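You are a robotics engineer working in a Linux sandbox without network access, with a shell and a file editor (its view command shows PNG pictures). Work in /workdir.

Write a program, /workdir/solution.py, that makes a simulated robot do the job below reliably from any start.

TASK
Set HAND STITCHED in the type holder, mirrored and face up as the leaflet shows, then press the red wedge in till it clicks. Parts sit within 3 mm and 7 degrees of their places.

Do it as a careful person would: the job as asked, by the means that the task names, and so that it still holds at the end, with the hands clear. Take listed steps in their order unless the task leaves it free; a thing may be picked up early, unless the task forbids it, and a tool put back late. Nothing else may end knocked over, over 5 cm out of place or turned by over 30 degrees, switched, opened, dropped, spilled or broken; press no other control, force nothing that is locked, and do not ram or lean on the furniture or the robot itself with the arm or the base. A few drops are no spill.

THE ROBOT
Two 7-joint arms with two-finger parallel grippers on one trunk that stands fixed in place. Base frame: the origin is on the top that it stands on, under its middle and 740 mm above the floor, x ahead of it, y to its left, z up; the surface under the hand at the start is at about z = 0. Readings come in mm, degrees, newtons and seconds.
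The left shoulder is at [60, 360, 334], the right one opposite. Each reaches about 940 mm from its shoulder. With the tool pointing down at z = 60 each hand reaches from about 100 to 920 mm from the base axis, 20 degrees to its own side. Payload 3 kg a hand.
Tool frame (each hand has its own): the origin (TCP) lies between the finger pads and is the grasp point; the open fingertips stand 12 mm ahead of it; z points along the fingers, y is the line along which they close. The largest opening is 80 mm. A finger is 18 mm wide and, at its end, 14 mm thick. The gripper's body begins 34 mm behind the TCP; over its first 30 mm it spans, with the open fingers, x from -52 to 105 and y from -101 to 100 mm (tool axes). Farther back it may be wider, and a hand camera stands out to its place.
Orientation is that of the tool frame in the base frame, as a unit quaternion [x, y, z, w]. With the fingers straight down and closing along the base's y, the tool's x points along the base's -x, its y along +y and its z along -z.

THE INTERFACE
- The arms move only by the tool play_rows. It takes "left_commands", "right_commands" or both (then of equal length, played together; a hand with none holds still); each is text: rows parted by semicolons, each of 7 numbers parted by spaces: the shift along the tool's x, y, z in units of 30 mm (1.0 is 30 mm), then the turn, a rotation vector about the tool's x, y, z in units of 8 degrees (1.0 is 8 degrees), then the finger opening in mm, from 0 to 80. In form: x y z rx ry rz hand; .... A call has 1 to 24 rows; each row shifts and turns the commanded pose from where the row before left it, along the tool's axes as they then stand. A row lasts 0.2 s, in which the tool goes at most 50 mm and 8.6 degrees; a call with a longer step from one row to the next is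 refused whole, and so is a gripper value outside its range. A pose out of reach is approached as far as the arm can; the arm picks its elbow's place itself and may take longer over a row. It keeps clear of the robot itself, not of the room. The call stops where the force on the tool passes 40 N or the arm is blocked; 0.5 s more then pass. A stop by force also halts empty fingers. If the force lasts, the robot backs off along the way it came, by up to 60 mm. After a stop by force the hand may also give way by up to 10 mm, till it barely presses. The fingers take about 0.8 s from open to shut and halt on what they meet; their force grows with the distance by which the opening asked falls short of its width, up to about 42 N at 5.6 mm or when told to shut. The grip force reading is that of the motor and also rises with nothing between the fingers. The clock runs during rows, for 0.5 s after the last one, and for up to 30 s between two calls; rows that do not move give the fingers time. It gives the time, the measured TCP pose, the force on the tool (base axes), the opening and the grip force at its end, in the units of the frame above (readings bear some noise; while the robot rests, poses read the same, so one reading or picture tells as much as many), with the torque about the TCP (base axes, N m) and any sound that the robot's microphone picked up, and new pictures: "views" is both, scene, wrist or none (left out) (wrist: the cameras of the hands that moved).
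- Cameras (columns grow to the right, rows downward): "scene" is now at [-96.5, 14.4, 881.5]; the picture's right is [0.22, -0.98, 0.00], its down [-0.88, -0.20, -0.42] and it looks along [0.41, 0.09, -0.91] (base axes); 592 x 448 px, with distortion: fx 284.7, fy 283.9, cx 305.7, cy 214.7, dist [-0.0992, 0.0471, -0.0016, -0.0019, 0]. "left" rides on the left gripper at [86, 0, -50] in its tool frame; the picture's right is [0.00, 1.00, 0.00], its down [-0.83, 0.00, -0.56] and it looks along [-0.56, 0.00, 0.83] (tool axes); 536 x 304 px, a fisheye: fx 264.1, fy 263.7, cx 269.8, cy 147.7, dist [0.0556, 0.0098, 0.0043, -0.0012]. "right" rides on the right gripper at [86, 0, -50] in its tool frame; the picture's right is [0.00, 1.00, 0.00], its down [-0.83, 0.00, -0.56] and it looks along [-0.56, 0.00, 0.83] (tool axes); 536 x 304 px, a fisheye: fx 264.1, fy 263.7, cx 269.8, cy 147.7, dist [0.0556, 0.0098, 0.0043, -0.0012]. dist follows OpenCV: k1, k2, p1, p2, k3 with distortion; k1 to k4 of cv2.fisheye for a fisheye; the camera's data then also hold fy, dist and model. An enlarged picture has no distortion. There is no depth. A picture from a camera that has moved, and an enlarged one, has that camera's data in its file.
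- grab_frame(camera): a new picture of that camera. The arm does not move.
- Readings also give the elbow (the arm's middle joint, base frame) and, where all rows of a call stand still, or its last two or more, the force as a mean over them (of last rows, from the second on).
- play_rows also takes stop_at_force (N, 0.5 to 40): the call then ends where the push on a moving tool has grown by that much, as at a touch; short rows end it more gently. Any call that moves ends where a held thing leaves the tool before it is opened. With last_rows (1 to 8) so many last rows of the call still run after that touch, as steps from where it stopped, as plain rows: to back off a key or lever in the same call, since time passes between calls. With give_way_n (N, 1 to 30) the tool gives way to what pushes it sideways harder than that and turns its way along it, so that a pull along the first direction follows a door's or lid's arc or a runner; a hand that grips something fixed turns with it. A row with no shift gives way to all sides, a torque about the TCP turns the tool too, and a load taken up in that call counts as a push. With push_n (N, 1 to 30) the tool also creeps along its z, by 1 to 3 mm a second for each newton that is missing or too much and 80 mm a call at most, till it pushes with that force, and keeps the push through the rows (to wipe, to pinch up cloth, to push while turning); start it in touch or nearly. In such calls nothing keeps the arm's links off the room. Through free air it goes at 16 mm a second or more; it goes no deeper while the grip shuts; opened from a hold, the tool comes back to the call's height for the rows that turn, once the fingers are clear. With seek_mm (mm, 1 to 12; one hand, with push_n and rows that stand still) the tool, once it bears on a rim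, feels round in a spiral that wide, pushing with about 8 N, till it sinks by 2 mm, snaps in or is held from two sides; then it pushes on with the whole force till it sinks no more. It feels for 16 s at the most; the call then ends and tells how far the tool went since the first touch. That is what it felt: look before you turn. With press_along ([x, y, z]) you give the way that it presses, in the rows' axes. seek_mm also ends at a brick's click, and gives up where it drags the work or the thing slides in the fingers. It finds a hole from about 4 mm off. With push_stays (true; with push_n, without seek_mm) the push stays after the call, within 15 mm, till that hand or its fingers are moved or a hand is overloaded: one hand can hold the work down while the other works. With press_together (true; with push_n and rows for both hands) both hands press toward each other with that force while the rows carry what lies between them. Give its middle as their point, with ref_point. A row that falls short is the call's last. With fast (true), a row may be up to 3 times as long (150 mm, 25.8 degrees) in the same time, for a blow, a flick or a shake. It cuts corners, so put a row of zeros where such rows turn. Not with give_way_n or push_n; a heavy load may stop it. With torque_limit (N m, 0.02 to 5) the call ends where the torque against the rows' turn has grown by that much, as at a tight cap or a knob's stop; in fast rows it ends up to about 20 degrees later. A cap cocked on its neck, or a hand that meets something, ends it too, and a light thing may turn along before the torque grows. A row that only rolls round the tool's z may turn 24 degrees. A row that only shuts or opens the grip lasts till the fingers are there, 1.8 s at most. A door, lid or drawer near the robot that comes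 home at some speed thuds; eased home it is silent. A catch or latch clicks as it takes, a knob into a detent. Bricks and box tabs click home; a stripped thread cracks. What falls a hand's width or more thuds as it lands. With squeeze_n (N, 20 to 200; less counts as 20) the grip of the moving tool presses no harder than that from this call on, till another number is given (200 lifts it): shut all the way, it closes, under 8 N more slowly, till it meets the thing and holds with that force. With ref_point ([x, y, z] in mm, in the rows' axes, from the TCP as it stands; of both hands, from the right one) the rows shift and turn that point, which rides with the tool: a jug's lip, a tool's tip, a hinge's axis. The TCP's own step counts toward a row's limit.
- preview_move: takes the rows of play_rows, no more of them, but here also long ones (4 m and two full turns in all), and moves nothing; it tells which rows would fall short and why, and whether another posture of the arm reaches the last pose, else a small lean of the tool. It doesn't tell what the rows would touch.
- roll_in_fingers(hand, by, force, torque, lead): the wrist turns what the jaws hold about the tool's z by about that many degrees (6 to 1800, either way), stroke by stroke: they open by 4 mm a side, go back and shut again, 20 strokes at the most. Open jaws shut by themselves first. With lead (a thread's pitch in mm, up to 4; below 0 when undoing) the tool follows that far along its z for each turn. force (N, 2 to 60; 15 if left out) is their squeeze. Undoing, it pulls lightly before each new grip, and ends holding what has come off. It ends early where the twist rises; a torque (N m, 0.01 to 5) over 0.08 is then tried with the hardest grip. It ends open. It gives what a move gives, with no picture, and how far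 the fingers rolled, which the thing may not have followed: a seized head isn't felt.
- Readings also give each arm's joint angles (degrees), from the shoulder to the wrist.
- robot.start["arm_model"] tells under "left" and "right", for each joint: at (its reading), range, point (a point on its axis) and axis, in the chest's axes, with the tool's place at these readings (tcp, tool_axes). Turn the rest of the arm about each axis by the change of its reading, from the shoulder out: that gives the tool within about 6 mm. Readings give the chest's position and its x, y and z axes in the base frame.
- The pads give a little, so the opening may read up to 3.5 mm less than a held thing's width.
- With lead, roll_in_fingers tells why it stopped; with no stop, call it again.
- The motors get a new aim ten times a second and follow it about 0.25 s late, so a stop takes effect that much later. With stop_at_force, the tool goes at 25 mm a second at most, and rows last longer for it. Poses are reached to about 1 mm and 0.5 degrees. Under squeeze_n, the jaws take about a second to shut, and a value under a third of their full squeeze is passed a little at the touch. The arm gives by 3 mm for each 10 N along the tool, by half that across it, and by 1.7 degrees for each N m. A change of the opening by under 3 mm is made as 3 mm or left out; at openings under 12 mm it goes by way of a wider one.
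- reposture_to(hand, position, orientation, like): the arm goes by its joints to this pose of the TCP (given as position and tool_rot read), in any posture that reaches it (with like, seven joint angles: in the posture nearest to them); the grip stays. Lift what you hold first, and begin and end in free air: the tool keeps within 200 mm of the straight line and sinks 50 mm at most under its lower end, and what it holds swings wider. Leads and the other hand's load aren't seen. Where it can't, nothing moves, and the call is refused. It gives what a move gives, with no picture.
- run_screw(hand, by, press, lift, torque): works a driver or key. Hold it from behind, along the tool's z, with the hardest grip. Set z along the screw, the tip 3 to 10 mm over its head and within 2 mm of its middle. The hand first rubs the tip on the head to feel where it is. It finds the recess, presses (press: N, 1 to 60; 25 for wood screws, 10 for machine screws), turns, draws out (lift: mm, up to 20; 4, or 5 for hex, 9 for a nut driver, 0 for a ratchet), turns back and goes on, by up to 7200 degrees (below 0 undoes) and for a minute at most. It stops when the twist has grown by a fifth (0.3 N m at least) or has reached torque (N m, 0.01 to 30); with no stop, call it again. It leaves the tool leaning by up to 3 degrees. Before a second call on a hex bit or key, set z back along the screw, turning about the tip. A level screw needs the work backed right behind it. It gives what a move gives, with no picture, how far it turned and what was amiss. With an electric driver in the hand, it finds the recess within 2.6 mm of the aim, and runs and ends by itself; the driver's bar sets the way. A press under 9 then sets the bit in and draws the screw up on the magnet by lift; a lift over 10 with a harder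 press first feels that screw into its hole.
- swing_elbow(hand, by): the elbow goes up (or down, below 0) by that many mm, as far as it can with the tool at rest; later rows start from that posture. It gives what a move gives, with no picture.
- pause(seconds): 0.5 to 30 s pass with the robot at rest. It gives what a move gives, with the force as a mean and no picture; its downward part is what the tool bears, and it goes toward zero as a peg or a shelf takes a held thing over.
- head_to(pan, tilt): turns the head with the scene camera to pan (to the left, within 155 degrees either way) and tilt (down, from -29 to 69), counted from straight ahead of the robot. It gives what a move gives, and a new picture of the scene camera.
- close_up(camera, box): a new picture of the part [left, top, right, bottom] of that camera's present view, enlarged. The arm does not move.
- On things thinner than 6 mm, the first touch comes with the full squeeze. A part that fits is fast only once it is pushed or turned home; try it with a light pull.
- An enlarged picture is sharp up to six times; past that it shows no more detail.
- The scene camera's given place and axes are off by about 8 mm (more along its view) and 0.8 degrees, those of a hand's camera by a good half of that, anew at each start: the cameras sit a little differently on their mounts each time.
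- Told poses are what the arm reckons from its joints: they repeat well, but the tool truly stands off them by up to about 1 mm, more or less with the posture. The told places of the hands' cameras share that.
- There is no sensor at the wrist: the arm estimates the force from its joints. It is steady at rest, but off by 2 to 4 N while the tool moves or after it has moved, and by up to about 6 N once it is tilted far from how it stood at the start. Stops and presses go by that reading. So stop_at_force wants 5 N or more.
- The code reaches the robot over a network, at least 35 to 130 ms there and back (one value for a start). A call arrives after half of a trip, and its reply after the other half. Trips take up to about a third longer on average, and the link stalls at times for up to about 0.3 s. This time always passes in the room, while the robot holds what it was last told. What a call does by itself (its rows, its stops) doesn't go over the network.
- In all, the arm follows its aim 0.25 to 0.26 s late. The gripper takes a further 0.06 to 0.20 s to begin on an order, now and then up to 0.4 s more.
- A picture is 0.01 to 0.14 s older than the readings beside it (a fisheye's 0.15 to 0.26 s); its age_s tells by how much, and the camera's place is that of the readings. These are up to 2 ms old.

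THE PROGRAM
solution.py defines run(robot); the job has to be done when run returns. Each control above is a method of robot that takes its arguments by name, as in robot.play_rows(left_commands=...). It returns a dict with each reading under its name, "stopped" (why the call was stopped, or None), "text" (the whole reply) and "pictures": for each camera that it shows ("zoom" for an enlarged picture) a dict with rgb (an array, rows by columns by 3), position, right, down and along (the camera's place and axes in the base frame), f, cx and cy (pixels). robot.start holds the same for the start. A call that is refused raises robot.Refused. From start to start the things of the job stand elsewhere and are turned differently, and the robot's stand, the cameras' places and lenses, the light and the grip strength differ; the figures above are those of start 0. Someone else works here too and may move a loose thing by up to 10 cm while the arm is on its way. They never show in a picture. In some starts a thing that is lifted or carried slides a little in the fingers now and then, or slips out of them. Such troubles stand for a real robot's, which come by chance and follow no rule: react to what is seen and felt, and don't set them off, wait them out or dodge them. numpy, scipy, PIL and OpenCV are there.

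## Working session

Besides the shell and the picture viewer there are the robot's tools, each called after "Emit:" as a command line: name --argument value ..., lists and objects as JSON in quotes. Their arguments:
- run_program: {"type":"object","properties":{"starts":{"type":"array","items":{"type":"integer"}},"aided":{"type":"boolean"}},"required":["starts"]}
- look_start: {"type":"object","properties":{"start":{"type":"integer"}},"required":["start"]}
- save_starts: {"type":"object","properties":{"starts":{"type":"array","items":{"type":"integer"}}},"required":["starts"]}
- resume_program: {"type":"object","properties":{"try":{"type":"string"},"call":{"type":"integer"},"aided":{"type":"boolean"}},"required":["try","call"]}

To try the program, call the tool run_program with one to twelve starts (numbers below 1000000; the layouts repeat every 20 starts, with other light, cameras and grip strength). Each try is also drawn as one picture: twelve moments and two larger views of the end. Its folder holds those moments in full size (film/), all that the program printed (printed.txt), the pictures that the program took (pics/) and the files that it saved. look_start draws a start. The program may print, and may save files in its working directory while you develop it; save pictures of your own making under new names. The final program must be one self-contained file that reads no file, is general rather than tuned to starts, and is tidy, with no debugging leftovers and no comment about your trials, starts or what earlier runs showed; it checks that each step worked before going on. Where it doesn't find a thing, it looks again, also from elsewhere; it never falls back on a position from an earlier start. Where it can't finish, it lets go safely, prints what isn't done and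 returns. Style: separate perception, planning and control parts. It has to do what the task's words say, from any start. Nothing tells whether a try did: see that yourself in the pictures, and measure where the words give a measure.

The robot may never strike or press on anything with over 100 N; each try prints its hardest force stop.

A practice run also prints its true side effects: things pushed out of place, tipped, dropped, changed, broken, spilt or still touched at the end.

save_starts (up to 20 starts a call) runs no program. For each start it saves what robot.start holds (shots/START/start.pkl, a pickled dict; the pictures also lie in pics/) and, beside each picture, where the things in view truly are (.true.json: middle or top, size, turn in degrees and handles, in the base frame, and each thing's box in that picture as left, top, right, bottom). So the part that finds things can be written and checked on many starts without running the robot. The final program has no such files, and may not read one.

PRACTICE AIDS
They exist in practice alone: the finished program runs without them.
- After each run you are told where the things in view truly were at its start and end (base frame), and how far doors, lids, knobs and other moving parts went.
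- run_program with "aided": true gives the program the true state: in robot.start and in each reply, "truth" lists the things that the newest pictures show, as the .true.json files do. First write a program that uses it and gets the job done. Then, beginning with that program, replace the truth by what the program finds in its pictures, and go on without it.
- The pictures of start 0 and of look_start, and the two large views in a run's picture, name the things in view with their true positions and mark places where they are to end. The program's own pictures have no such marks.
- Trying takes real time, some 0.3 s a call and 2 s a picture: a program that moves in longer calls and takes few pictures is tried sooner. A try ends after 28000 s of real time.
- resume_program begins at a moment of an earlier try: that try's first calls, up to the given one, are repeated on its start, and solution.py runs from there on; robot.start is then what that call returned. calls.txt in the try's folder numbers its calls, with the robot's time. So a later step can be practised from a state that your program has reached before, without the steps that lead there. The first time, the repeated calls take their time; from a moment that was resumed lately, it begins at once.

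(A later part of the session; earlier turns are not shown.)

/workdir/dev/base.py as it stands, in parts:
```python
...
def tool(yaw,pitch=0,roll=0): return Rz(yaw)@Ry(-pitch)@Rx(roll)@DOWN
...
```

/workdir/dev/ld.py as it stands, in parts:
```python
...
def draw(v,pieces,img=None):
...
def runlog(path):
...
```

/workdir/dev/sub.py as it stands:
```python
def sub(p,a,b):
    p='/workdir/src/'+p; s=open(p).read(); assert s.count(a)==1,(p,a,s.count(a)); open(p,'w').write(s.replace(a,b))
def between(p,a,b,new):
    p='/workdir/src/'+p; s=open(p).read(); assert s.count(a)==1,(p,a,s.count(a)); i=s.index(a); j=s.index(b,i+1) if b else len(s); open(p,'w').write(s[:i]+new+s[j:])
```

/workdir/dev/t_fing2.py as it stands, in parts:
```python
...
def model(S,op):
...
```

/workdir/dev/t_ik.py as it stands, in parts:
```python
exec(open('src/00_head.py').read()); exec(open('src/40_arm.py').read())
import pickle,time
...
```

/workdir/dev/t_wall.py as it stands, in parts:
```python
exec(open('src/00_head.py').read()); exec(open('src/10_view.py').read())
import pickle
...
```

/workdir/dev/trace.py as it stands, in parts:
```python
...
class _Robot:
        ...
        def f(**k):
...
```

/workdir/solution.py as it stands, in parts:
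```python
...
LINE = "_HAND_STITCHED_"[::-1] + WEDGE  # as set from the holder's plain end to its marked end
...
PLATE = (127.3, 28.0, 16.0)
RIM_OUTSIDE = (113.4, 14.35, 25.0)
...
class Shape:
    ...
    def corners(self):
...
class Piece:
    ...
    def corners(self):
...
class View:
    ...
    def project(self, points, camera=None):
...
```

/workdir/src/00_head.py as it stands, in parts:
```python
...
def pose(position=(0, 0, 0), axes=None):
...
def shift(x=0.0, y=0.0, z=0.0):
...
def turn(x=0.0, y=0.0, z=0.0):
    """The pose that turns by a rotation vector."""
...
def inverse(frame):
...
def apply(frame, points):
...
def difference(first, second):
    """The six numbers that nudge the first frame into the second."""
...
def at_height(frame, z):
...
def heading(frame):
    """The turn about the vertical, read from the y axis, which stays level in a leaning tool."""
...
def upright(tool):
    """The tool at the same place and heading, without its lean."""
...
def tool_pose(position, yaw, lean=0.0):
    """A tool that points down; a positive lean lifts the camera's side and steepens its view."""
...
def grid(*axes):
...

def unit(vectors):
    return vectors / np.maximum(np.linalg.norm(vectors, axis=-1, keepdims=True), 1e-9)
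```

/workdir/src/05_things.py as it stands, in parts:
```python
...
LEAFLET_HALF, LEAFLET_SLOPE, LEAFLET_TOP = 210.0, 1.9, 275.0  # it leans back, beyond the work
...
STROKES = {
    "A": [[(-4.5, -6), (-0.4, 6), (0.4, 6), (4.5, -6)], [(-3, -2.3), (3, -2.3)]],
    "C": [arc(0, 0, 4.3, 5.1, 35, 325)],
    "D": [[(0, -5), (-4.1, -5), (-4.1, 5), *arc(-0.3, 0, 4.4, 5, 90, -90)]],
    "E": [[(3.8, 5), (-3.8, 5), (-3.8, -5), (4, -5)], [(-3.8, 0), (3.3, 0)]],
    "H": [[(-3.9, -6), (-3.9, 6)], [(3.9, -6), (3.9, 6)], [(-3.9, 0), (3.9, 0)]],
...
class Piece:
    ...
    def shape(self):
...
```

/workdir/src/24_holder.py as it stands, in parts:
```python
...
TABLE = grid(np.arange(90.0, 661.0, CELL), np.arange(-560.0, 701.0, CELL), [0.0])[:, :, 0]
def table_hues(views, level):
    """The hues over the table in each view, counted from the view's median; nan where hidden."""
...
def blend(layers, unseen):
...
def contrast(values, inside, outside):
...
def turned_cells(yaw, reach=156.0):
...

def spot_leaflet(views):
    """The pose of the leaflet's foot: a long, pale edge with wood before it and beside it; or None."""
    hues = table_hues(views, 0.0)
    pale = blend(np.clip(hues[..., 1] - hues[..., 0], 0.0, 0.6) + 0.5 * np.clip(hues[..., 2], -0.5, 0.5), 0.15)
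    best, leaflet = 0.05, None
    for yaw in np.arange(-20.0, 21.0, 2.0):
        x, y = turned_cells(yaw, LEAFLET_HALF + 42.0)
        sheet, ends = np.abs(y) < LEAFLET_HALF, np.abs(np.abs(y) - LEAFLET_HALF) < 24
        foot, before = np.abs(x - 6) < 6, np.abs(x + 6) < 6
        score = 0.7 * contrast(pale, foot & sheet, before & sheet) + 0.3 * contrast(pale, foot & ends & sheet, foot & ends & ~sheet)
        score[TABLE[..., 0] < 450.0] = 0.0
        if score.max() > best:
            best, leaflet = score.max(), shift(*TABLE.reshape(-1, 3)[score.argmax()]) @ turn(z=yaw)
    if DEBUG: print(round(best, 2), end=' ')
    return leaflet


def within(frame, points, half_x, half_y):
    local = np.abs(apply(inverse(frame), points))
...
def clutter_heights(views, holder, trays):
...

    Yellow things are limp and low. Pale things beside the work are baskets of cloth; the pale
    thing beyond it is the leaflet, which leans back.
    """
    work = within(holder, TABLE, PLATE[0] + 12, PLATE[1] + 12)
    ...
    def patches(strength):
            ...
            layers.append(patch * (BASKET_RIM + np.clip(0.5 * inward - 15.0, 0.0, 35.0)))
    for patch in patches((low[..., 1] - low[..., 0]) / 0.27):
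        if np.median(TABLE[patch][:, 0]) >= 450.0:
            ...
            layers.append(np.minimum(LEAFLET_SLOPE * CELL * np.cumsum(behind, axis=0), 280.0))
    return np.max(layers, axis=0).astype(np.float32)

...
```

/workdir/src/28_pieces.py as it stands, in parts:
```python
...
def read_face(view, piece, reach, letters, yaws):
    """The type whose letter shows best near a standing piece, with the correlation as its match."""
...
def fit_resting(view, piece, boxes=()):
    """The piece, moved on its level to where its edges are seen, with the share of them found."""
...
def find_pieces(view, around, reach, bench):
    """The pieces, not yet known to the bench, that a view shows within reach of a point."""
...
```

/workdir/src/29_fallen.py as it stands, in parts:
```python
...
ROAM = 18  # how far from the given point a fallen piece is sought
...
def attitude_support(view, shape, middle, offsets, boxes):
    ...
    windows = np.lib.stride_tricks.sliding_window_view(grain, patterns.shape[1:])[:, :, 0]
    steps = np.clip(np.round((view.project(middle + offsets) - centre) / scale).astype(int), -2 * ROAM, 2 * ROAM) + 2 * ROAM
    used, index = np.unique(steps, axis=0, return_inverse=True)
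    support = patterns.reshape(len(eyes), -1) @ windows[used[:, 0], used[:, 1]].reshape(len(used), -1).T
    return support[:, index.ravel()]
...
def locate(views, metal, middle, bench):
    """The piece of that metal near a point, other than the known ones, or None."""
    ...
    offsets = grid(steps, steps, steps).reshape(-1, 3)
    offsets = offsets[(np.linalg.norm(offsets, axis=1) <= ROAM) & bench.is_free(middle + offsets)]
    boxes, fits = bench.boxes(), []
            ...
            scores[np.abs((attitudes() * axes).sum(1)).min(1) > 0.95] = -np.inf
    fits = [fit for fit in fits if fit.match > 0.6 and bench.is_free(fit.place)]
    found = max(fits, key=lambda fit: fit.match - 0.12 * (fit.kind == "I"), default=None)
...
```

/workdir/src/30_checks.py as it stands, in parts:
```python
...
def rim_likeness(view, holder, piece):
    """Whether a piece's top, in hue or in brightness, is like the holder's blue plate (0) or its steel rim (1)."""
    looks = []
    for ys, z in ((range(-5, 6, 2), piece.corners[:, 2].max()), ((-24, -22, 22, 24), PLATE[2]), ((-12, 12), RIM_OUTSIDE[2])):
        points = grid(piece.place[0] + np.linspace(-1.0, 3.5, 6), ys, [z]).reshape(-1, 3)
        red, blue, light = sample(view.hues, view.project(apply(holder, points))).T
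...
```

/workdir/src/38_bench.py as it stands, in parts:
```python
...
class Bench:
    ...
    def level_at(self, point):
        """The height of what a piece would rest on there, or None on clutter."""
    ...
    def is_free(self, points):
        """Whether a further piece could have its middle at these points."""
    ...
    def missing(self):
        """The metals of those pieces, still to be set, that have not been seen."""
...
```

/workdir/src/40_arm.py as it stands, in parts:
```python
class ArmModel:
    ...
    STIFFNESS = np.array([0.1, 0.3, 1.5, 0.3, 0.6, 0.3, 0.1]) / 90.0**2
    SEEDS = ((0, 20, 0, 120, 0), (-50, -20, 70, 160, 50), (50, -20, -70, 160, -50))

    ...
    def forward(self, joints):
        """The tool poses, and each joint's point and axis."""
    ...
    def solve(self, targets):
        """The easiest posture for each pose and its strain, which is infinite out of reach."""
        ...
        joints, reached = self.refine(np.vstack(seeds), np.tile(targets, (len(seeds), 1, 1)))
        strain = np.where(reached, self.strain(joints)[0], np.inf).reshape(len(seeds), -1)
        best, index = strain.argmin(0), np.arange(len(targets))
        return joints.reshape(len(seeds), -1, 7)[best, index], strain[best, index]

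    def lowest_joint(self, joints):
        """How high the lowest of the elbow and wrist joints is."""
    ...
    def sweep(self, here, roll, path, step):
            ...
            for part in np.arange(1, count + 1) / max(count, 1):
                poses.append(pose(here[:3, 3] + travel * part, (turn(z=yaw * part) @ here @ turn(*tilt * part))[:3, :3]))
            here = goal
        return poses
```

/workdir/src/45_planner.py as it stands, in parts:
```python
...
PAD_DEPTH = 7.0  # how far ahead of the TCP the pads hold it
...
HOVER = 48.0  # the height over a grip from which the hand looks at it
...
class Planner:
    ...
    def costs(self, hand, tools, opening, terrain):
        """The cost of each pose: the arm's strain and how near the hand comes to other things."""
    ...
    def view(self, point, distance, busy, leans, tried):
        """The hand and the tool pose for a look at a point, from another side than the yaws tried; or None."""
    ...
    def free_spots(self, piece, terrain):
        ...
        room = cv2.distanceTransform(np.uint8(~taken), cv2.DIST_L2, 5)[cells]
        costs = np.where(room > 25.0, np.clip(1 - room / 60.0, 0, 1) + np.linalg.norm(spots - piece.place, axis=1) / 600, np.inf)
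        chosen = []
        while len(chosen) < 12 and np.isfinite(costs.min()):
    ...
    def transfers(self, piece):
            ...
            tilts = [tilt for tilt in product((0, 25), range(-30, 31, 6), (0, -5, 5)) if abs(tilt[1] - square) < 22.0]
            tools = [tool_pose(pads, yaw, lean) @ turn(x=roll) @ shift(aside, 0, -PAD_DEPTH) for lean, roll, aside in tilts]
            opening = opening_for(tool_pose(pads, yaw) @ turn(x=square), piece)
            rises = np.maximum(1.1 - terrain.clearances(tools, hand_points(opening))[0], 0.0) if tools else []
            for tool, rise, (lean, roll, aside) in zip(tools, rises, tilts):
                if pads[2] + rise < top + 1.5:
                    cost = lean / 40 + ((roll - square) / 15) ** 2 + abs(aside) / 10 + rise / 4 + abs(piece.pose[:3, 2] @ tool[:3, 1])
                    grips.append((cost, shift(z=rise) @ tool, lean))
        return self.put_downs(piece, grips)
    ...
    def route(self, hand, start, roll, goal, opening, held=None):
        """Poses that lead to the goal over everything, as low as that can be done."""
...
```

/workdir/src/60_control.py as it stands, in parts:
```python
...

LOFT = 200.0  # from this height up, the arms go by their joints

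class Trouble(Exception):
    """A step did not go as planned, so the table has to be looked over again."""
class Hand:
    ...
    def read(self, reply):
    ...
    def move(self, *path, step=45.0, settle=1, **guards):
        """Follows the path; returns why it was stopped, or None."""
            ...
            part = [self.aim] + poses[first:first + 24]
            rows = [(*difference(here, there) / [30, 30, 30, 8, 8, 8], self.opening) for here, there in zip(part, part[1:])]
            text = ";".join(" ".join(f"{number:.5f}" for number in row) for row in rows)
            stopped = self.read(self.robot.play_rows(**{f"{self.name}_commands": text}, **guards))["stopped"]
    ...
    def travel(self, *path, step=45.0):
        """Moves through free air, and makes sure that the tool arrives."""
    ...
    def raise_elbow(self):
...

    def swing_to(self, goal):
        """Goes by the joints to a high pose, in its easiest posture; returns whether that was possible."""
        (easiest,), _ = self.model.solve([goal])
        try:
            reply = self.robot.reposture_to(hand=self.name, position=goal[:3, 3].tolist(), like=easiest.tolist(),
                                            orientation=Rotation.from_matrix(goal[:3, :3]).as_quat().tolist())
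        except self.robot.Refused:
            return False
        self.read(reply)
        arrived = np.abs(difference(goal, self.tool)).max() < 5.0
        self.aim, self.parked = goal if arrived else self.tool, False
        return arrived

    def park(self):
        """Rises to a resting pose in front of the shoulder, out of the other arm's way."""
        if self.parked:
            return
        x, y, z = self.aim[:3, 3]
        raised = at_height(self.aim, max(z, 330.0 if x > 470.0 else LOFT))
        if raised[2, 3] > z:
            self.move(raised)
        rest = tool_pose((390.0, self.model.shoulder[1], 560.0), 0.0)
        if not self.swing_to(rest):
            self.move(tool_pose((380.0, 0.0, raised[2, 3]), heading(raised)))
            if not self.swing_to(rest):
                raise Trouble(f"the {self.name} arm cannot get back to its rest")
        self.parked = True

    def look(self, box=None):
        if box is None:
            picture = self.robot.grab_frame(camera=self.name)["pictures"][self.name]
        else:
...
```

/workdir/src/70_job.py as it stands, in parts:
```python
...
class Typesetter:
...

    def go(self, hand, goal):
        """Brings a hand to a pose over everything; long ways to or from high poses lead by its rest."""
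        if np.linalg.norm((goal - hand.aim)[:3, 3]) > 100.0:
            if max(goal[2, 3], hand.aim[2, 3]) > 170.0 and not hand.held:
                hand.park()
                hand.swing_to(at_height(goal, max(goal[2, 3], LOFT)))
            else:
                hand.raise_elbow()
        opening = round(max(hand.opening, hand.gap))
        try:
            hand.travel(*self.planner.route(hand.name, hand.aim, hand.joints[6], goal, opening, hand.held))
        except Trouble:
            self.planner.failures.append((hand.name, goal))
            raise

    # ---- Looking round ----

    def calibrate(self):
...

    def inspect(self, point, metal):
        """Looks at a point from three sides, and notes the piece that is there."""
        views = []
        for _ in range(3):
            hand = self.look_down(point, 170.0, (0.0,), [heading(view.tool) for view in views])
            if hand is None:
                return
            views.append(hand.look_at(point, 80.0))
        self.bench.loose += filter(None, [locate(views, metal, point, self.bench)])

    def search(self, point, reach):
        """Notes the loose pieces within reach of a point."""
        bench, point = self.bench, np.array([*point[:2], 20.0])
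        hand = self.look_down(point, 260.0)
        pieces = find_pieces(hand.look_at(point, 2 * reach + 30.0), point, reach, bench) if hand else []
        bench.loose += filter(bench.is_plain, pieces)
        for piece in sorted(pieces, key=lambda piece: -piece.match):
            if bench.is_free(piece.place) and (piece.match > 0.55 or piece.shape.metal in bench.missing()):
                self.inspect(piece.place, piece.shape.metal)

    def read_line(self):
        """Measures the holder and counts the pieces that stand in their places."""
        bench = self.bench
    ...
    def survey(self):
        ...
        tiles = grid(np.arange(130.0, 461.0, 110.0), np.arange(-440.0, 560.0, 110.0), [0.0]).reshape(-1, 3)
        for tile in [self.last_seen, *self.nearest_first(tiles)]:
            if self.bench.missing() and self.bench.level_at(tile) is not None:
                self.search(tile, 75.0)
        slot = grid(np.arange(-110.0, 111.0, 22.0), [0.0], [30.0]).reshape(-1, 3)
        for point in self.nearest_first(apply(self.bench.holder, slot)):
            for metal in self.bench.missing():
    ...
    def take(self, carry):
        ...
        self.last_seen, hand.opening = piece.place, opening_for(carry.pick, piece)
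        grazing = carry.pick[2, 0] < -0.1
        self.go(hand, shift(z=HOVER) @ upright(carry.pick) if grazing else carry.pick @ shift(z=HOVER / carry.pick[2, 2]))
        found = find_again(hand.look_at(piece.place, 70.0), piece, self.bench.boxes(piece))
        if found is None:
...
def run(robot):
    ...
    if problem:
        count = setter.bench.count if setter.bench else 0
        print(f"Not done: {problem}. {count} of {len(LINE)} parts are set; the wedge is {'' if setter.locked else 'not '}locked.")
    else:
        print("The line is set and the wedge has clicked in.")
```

```bash
cd /workdir && python - <<'E'
exec(open('dev/sub.py').read())
between('24_holder.py','def spot_leaflet','def within(frame','''def spot_leaflet(views):
    """The pose of the leaflet's foot: a long, pale edge with wood before it and beside it."""
    hues = table_hues(views, 0.0)
    pale = blend(np.clip(hues[..., 1] - hues[..., 0], 0.0, 0.6) + 0.5 * np.clip(hues[..., 2], -0.5, 0.5), 0.15)
    options = []
    for yaw in np.arange(-20.0, 21.0, 2.0):
        x, y = turned_cells(yaw, LEAFLET_HALF + 42.0)
        sheet, foot, before = np.abs(y) < LEAFLET_HALF, np.abs(x - 6) < 6, np.abs(x + 6) < 6
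        ends = foot & (np.abs(np.abs(y) - LEAFLET_HALF) < 24)
        score = 0.7 * contrast(pale, foot & sheet, before & sheet) + 0.3 * contrast(pale, ends & sheet, ends & ~sheet)
        score[TABLE[..., 0] < 450.0] = 0.0
        options.append((score.max(), shift(*TABLE.reshape(-1, 3)[score.argmax()]) @ turn(z=yaw)))
    return best_scored(options)


''')
between('24_holder.py','''    for patch in patches((low[..., 1] - low[..., 0]) / 0.27):''','''    return np.max(layers''','''    behind, aside, _ = np.moveaxis(apply(inverse(spot_leaflet(views)), TABLE), -1, 0)
    layers.append(np.clip(LEAFLET_SLOPE * (behind + 6.0), 0.0, LEAFLET_TOP) * (np.abs(aside) < LEAFLET_HALF + 8.0))
''')
sub('24_holder.py','''    Yellow things are limp and low. Pale things beside the work are baskets of cloth; the pale
    thing beyond it is the leaflet, which leans back.
''','''    Besides the leaflet there are yellow things, which are limp and low, and pale baskets of cloth.
''')
sub('00_head.py','''def unit(vectors):''','''def best_scored(options):
    """Of pairs of a score and a thing, the thing with the highest score; None if there are none."""
    return max(options, key=lambda option: option[0], default=(0, None))[1]


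def unit(vectors):''')
# elbow and wall
sub('40_arm.py','''        strain = np.where(reached, self.strain(joints)[0], np.inf).reshape(len(seeds), -1)
''','''        strain = self.strain(joints)[0] + np.exp(-self.elbow_room(joints) / 6.0)
        strain = np.where(reached, strain, np.inf).reshape(len(seeds), -1)
''')
sub('40_arm.py','''    def lowest_joint(self''','''    def elbow_room(self, joints):
        """How much farther the elbow may go toward the wall on the robot's right."""
        return (self.forward(joints)[1][:, 2:4, 1] - self.ELBOW_LIMITS).min(1)

    def aloft(self, tool, height):
        """The tool raised to at least that height, and so far from the shoulder that the elbow stays ahead."""
        away = tool[:2, 3] - self.shoulder[:2]
        return shift(*unit(away) * max(0.0, 380.0 - np.linalg.norm(away))) @ at_height(tool, max(tool[2, 3], height))

    def lowest_joint(self''')
sub('40_arm.py','''    SEEDS = (''','''    ELBOW_LIMITS = (-450.0, -402.0)  # the least y of the upper arm's end and of the elbow joint
    SEEDS = (''')
between('60_control.py','    def swing_to(self','    def look(self','''    def swing_to(self, goal):
        """Goes by the joints to a high pose, in its easiest posture; returns whether that was possible."""
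        (easiest,), _ = self.model.solve([goal])
        room = self.model.elbow_room(np.linspace(self.joints, easiest, 20))
        if room.min() < min(room[0], 0.0) - 2.0:
            return False
        try:
            reply = self.robot.reposture_to(hand=self.name, position=goal[:3, 3].tolist(), like=easiest.tolist(),
                                            orientation=Rotation.from_matrix(goal[:3, :3]).as_quat().tolist())
        except self.robot.Refused:
            return False
        arrived = not self.read(reply)["stopped"] and np.abs(difference(goal, self.tool)).max() < 5.0
        self.aim, self.parked = goal if arrived else self.tool, False
        return arrived

    def park(self):
        """Rises to a resting pose in front of the shoulder, out of the other arm's way."""
        if self.parked:
            return
        x, _, z = self.aim[:3, 3]
        raised = self.model.aloft(self.aim, 330.0 if x > 470.0 else LOFT)
        if raised[2, 3] > z + 10.0:
            self.move(at_height(self.aim, max(z, 120.0)), raised)
        rest = tool_pose((390.0, self.model.shoulder[1], 560.0), 0.0)
        if not self.swing_to(rest):
            self.move(tool_pose((380.0, 0.0, raised[2, 3]), heading(raised)))
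            if not self.swing_to(rest):
                raise Trouble(f"the {self.name} arm cannot get back to its rest")
        self.parked = True

''')
between('70_job.py','    def go(self','    # ---- Looking round','''    def go(self, hand, goal):
        """Brings a hand to a pose over everything; long ways to or from high poses lead by its rest."""
        far = np.linalg.norm((goal - hand.aim)[:3, 3]) > 100.0
        try:
            if far and max(goal[2, 3], hand.aim[2, 3]) > 170.0 and not hand.held:
                hand.park()
                if not hand.swing_to(hand.model.aloft(goal, LOFT)):
                    raise Trouble(f"the {hand.name} arm finds no way")
            elif far:
                hand.raise_elbow()
            opening = round(max(hand.opening, hand.gap))
            hand.travel(*self.planner.route(hand.name, hand.aim, hand.joints[6], goal, opening, hand.held))
        except Trouble:
            self.planner.failures.append((hand.name, goal))
            raise

''')
between('70_job.py','    def inspect(self','    def read_line(self','''    def inspect(self, point, metal):
        """Looks at a point from three sides, and notes the piece that is there."""
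        point, views = np.array([*point[:2], (self.bench.level_at(point) or 0.0) + ROAM]), []
        for _ in range(3):
            hand = self.look_down(point, 170.0, (0.0,), [heading(view.tool) for view in views])
            if hand is None:
                return
            views.append(hand.look_at(point, 80.0))
        self.bench.loose += filter(None, [locate(views, metal, point, self.bench)])

    def search(self, point, reach, wanted=()):
        """Notes the loose pieces within reach of a point, and follows up faint signs of the wanted metals."""
        bench, point = self.bench, np.array([*point[:2], 20.0])
        hand = self.look_down(point, 260.0)
        pieces = find_pieces(hand.look_at(point, 2 * reach + 30.0), point, reach, bench) if hand else []
        bench.loose += filter(bench.is_plain, pieces)
        for piece in sorted(pieces, key=lambda piece: -piece.match):
            metal = piece.shape.metal
            if bench.is_free(piece.place) and piece.match > (0.3 if metal in wanted and metal in bench.missing() else 0.55):
                self.inspect(piece.place, metal)

''')
sub('70_job.py','''        for tile in [self.last_seen, *self.nearest_first(tiles)]:
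            if self.bench.missing() and self.bench.level_at(tile) is not None:
                self.search(tile, 75.0)
        slot = grid(np.arange(-110.0, 111.0, 22.0), [0.0], [30.0]).reshape(-1, 3)
''','''        for tile in [self.last_seen, *self.nearest_first(tiles)]:
            if self.bench.missing() and self.bench.level_at(tile) is not None:
                self.search(tile, 75.0, self.bench.missing())
        slot = grid(np.arange(-110.0, 111.0, 22.0), [0.0], [0.0]).reshape(-1, 3)
''')
sub('29_fallen.py','(np.linalg.norm(offsets, axis=1) <= ROAM)','(np.linalg.norm(offsets[:, :2], axis=1) <= ROAM)')
sub('29_fallen.py','fit.match > 0.6 and','fit.match > 0.7 and')
E
awk '$1>=266 && $1<=312' runs/021_start103/out.txt | sed -E 's/z\[[^]]*\]//g; s/err \[[^]]*\]//; s/  +/ /g' | cut -c1-200 | tail -14
```

```text
 293.7 #171 move left 0 F [-0.6 0.4 1.9] gap 22.2 q [ 49 32 2 128 -4 20 -86] 
 295.1 #172 move left [[390. -60. 69.1] h-140.8 l-0.0] 1 F [ 0.4 -1.3 -2.1] gap 22.2 q [ 48 25 4 130 -4 25 -86] 
 296.6 #173 move left [[390.1 -60.1 200. ] h-140.8 l0.0] 1 F [ 0.3 -1.1 -0.9] gap 79.6 q [ 45 8 6 130 -1 42 -88] 
 299.5 #174 reposture_to None [ 0. -38. -0. 120. 0. 98. -0.]
 302.2 #175 reposture_to None [ 58. 25. 1. 102. -16. 80. -24.]
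 303.2 #176 move left [[390.2 -90.3 193. ] h-90.0 l30.0] 3 F [ 0.4 -0.1 2.8] gap 79.6 q [ 58 26 1 102 -16 79 -24] 
 303.2 #177 find_pieces v42 => (<H [390.8 -59.7 10.8] h129.1 m0.81>) (0.2s)
 303.2 #177 PLAN 3 Carry(0.54 right <H [390.8 -59.7 10.8] h129.1 m0.81> [[392.5 -61.8 23. ] h129.1 l-0.0] -> [[256.4 86.4 39. ] h-174.3 l-0.0] True) (0.1s)
 304.6 #178 move left [[390.1 -90.3 200. ] h-90.0 l30.0] 1 F [ 0.1 -1.8 1.4] gap 79.6 q [ 58 25 1 102 -16 80 -24] 
 307.2 #179 reposture_to None [ -1. -38. 0. 120. 0. 98. -0.]
 310.2 #180 reposture_to None [ 37. -5. 5. 146. 0. 39. -88.]
 311.6 #181 move right [[392.5 -61.8 71. ] h129.1 l-0.0] 3 F [-2. -1.1 0.5] gap 25.0 q [ 40 15 2 147 -2 18 -86] 
 311.6 #182 find_again v43 <H [390.8 -59.7 10.8] h129.1 m0.81> => None (0.0s)
 311.6 #182 TROUBLE the type H is not where it was
```

```bash
cd /workdir && cat > dev/t_x.py <<'E'
exec(open('/workdir/dev/ld.py').read())
L,V=runlog('021_start103')
e=[x for x in L if x[0]=='find_again' and x[1][0].n==43][0]; v,p,boxes=e[1]
read=read_face(v,p,6.0,p.kind,(-7.5,0,7.5)); f=fit_resting(v,read,boxes); print(read.match,read.place,f.match,f.place)
sheet([draw(v,[p]),draw(v,[f])],2,scale=.8)
# statistics of find_again on letters
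import collections
rows=[]
for r in sorted(glob.glob('/workdir/runs/019*')+glob.glob('/workdir/runs/021*')):
    L,V=runlog(r.split('/')[-1])
    for n,a,res in L:
        if n=='find_again' and a[1].kind in STROKES and a[1].upright:
            v,p,boxes=a; read=read_face(v,p,6.0,p.kind,(-7.5,0,7.5)); f=fit_resting(v,read,boxes); rows.append((read.match,f.match,r[-12:],v.n,p.kind,res is not None))
for k in (0,1): print(sorted([(round(x[0],2),round(x[1],2),*x[2:]) for x in rows],key=lambda x:x[k])[:7])
print(len(rows))
E
python dev/t_x.py
```

```text
0.14936678111553192 [390.47 -52.17  10.75] 0.04441964131611403 [389.4  -53.18  10.75]
[(0.15, 0.04, '021_start103', 43, 'H', False), (0.16, 0.17, '021_start104', 55, 'C', False), (0.79, 0.89, '019_start109', 57, 'D', True), (0.83, 0.85, '019_start115', 37, 'I', True), (0.85, 0.84, '019_start105', 31, 'C', True), (0.86, 0.84, '021_start101', 178, 'C', True), (0.86, 0.84, '021_start104', 29, 'C', True)]
[(0.15, 0.04, '021_start103', 43, 'H', False), (0.16, 0.17, '021_start104', 55, 'C', False), (0.9, 0.76, '021_start103', 121, 'D', True), (0.93, 0.76, '021_start104', 169, 'H', True), (0.89, 0.77, '021_start107', 48, 'C', True), (0.9, 0.78, '021_start104', 87, 'C', True), (0.97, 0.79, '019_start105', 63, 'N', True)]
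157
```

View /workdir/v.png

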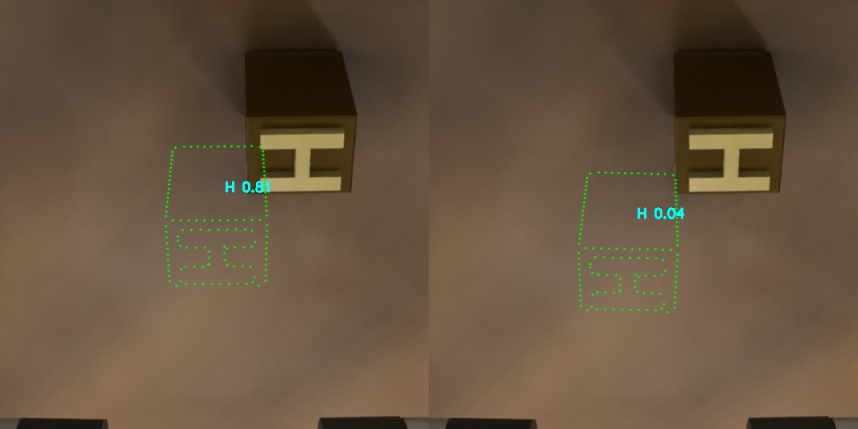

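```bash
cd /workdir && grep -n "key=lambda" src/*.py | cut -c1-190; awk 'length>120{print FILENAME": "FNR": "length}' src/*.py; grep -n "least_squares\|replace(\|Counter(" src/*.py | head
```

```text
src/00_head.py:93:    return max(options, key=lambda option: option[0], default=(0, None))[1]
src/24_holder.py:148:        best = max(best, (support.max(), shift(*offsets[support.argmax()]) @ frame), key=lambda pair: pair[0])
src/28_pieces.py:111:            found.append(max(options, key=lambda option: option[0]))
src/28_pieces.py:156:        stand = max((option for option in outlines if option[1].upright), key=lambda option: option[0])[1]
src/28_pieces.py:166:    return max(fits, key=lambda option: option[0])[1] if fits else None
src/29_fallen.py:68:    found = max(fits, key=lambda fit: fit.match - 0.12 * (fit.kind == "I"), default=None)
src/29_fallen.py:72:        read = max(reads, key=lambda read: read.match)
src/30_checks.py:18:    return max((fit for fit in fits if fit.match > 0.5), key=lambda fit: fit.match + 0.05 * fit.upright, default=None)
src/30_checks.py:35:    rough = Piece(held.kind, max(options, key=lambda option: option[0])[1])
src/45_planner.py:116:        cost, hand, tool = min(options, key=lambda option: option[0])
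src/45_planner.py:175:            for cost, pick, lean, opening in sorted(usable, key=lambda grip: grip[0])[:2] if spots else ():
src/45_planner.py:257:        return min(options, key=lambda carry: carry.cost + 0.3 * (carry.hand != busy), default=None)
src/45_planner.py:282:        return min(options, key=lambda option: option[0])[1]
src/70_job.py:106:        for piece in sorted(pieces, key=lambda piece: -piece.match):
src/70_job.py:155:        return sorted(points, key=lambda point: np.linalg.norm(point - self.last_seen))
src/70_job.py:207:            found = max(found, fit_held(view, hand.held, 5.0), key=lambda fit: fit.match)
src/70_job.py:227:        twin = min(hand.held.twins(), key=lambda twin: np.linalg.norm(difference(wanted, twin)[3:]))
src/29_fallen.py: 31: 124
src/30_checks.py: 49: 125
src/40_arm.py: 105: 121
src/45_planner.py: 158: 129
src/45_planner.py: 206: 124
src/45_planner.py: 211: 134
src/60_control.py: 42: 124
src/70_job.py: 108: 124
src/70_job.py: 179: 122
src/70_job.py: 356: 130
src/00_head.py:16:from scipy.optimize import least_squares
src/38_bench.py:56:        lack = Counter(LINE[self.count:]) - Counter(piece.kind for piece in self.loose)
src/38_bench.py:57:        metals = Counter(SHAPES[kind].metal for kind in lack.elements())
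src/38_bench.py:58:        return set(metals - Counter(piece.shape.metal for piece in self.loose if piece.kind == UNREAD))
src/45_planner.py:226:                options += [replace(carry, cost=carry.cost + then.cost + 1.0) for then in self.advances(piece)[:1]]
src/45_planner.py:244:                options += [replace(move, cost=move.cost + then.cost + 1.0) for then in self.ways(near)]
```

```bash
cd /workdir && python - <<'E'
exec(open('dev/sub.py').read())
sub('00_head.py','from scipy.optimize import least_squares\n','')
sub('28_pieces.py','stand = max((option for option in outlines if option[1].upright), key=lambda option: option[0])[1]','stand = best_scored((gain, piece) for gain, piece in outlines if piece.upright)')
sub('28_pieces.py','return max(fits, key=lambda option: option[0])[1] if fits else None','return best_scored(fits)')
sub('30_checks.py','max(options, key=lambda option: option[0])[1])','best_scored(options))')
sub('30_checks.py','return max((fit for fit in fits if fit.match > 0.5), key=lambda fit: fit.match + 0.05 * fit.upright, default=None)','return best_scored((fit.match + 0.05 * fit.upright, fit) for fit in fits if fit.match > 0.5)')
sub('29_fallen.py','''    fits = [fit for fit in fits if fit.match > 0.7 and bench.is_free(fit.place)]
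    found = max(fits, key=lambda fit: fit.match - 0.12 * (fit.kind == "I"), default=None)
''','''    fits = [fit for fit in fits if fit.match > 0.7 and bench.is_free(fit.place)]
    found = best_scored((fit.match - 0.12 * (fit.kind == "I"), fit) for fit in fits)
''')
sub('29_fallen.py','''    steps = np.clip(np.round((view.project(middle + offsets) - centre) / scale).astype(int), -2 * ROAM, 2 * ROAM) + 2 * ROAM
    used, index = np.unique(steps, axis=0, return_inverse=True)
''','''    steps = np.round((view.project(middle + offsets) - centre) / scale).astype(int)
    used, index = np.unique(np.clip(steps + 2 * ROAM, 0, 4 * ROAM), axis=0, return_inverse=True)
''')
sub('30_checks.py','''    looks = []
    for ys, z in ((range(-5, 6, 2), piece.corners[:, 2].max()), ((-24, -22, 22, 24), PLATE[2]), ((-12, 12), RIM_OUTSIDE[2])):
''','''    looks, height = [], piece.corners[:, 2].max()
    for ys, z in ((range(-5, 6, 2), height), ((-24, -22, 22, 24), PLATE[2]), ((-12, 12), RIM_OUTSIDE[2])):
''')
sub('40_arm.py','''                poses.append(pose(here[:3, 3] + travel * part, (turn(z=yaw * part) @ here @ turn(*tilt * part))[:3, :3]))
''','''                turned = turn(z=yaw * part) @ here @ turn(*tilt * part)
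                poses.append(pose(here[:3, 3] + travel * part, turned[:3, :3]))
''')
sub('45_planner.py','''        costs = np.where(room > 25.0, np.clip(1 - room / 60.0, 0, 1) + np.linalg.norm(spots - piece.place, axis=1) / 600, np.inf)
''','''        costs = np.clip(1 - room / 60.0, 0, 1) + np.linalg.norm(spots - piece.place, axis=1) / 600
        costs[room <= 25.0] = np.inf
''')
sub('45_planner.py','''            tools = [tool_pose(pads, yaw, lean) @ turn(x=roll) @ shift(aside, 0, -PAD_DEPTH) for lean, roll, aside in tilts]
''','''            tools = [tool_pose(pads, yaw, lean) @ turn(x=roll) @ shift(aside, 0, -PAD_DEPTH)
                     for lean, roll, aside in tilts]
''')
sub('45_planner.py','''                    cost = lean / 40 + ((roll - square) / 15) ** 2 + abs(aside) / 10 + rise / 4 + abs(piece.pose[:3, 2] @ tool[:3, 1])
''','''                    on_face = abs(piece.pose[:3, 2] @ tool[:3, 1])
                    cost = lean / 40 + ((roll - square) / 15) ** 2 + abs(aside) / 10 + rise / 4 + on_face
''')
sub('60_control.py','''            rows = [(*difference(here, there) / [30, 30, 30, 8, 8, 8], self.opening) for here, there in zip(part, part[1:])]
''','''            rows = [(*difference(here, there) / ROW_UNITS, self.opening) for here, there in zip(part, part[1:])]
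''')
sub('60_control.py','''LOFT = 200.0''','''ROW_UNITS = (30.0, 30.0, 30.0, 8.0, 8.0, 8.0)
LOFT = 200.0''')
sub('70_job.py','''            if bench.is_free(piece.place) and piece.match > (0.3 if metal in wanted and metal in bench.missing() else 0.55):
''','''            if bench.is_free(piece.place) and piece.match > (0.3 if metal in bench.missing() & {*wanted} else 0.55):
''')
sub('70_job.py','''        grazing = carry.pick[2, 0] < -0.1
        self.go(hand, shift(z=HOVER) @ upright(carry.pick) if grazing else carry.pick @ shift(z=HOVER / carry.pick[2, 2]))
''','''        grazing, backed_off = carry.pick[2, 0] < -0.1, carry.pick @ shift(z=HOVER / carry.pick[2, 2])
        self.go(hand, shift(z=HOVER) @ upright(carry.pick) if grazing else backed_off)
''')
sub('70_job.py','''        count = setter.bench.count if setter.bench else 0
        print(f"Not done: {problem}. {count} of {len(LINE)} parts are set; the wedge is {'' if setter.locked else 'not '}locked.")
''','''        count, state = setter.bench.count if setter.bench else 0, "locked" if setter.locked else "not locked"
        print(f"Not done: {problem}. {count} of {len(LINE)} parts were last seen in place; the wedge is {state}.")
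''')
E
awk 'length>120{print FILENAME": "FNR": "length}' src/*.py; ./build.sh; python -m pyflakes solution.py 2>&1 | head -5; python dev/t_loc.py 020 | cut -c1-170 | sed -n '1p;7p;10p;17p'
```

```text
2099 solution.py
python3.13: No module named pyflakes
0 _ 90 _L129 d1 m0.57 plain=False -> _L129 d1 m0.89 again 0.89 0.89 0.89 plan 4.1 right z14.4 L9 ['#0.36', '_0.27'] 4s
6 H 54 Lup d4 m0.56 plain=False -> ?tilt125 d1 m0.79 again 0.74 0.83 0.82 plan 2.8 left z38.3 L135 ['L0.93', '_0.00', '_0.50', '_0.00'] 6s
9 A 90 IL39 d7 m0.38 plain=False -> ?L-135 d1 m0.89 again 0.86 0.91 0.90 plan 5.0 right z43.2 L-135 ['_0.00', '_0.00', '_0.00', '_0.50'] 6s
17 C 0 Cup d10 m0.68 plain=False -> Cup d2 m0.91 again 0.89 0.87 0.82 plan 0.5 right z46.4 up ['L0.92'] 5s
```

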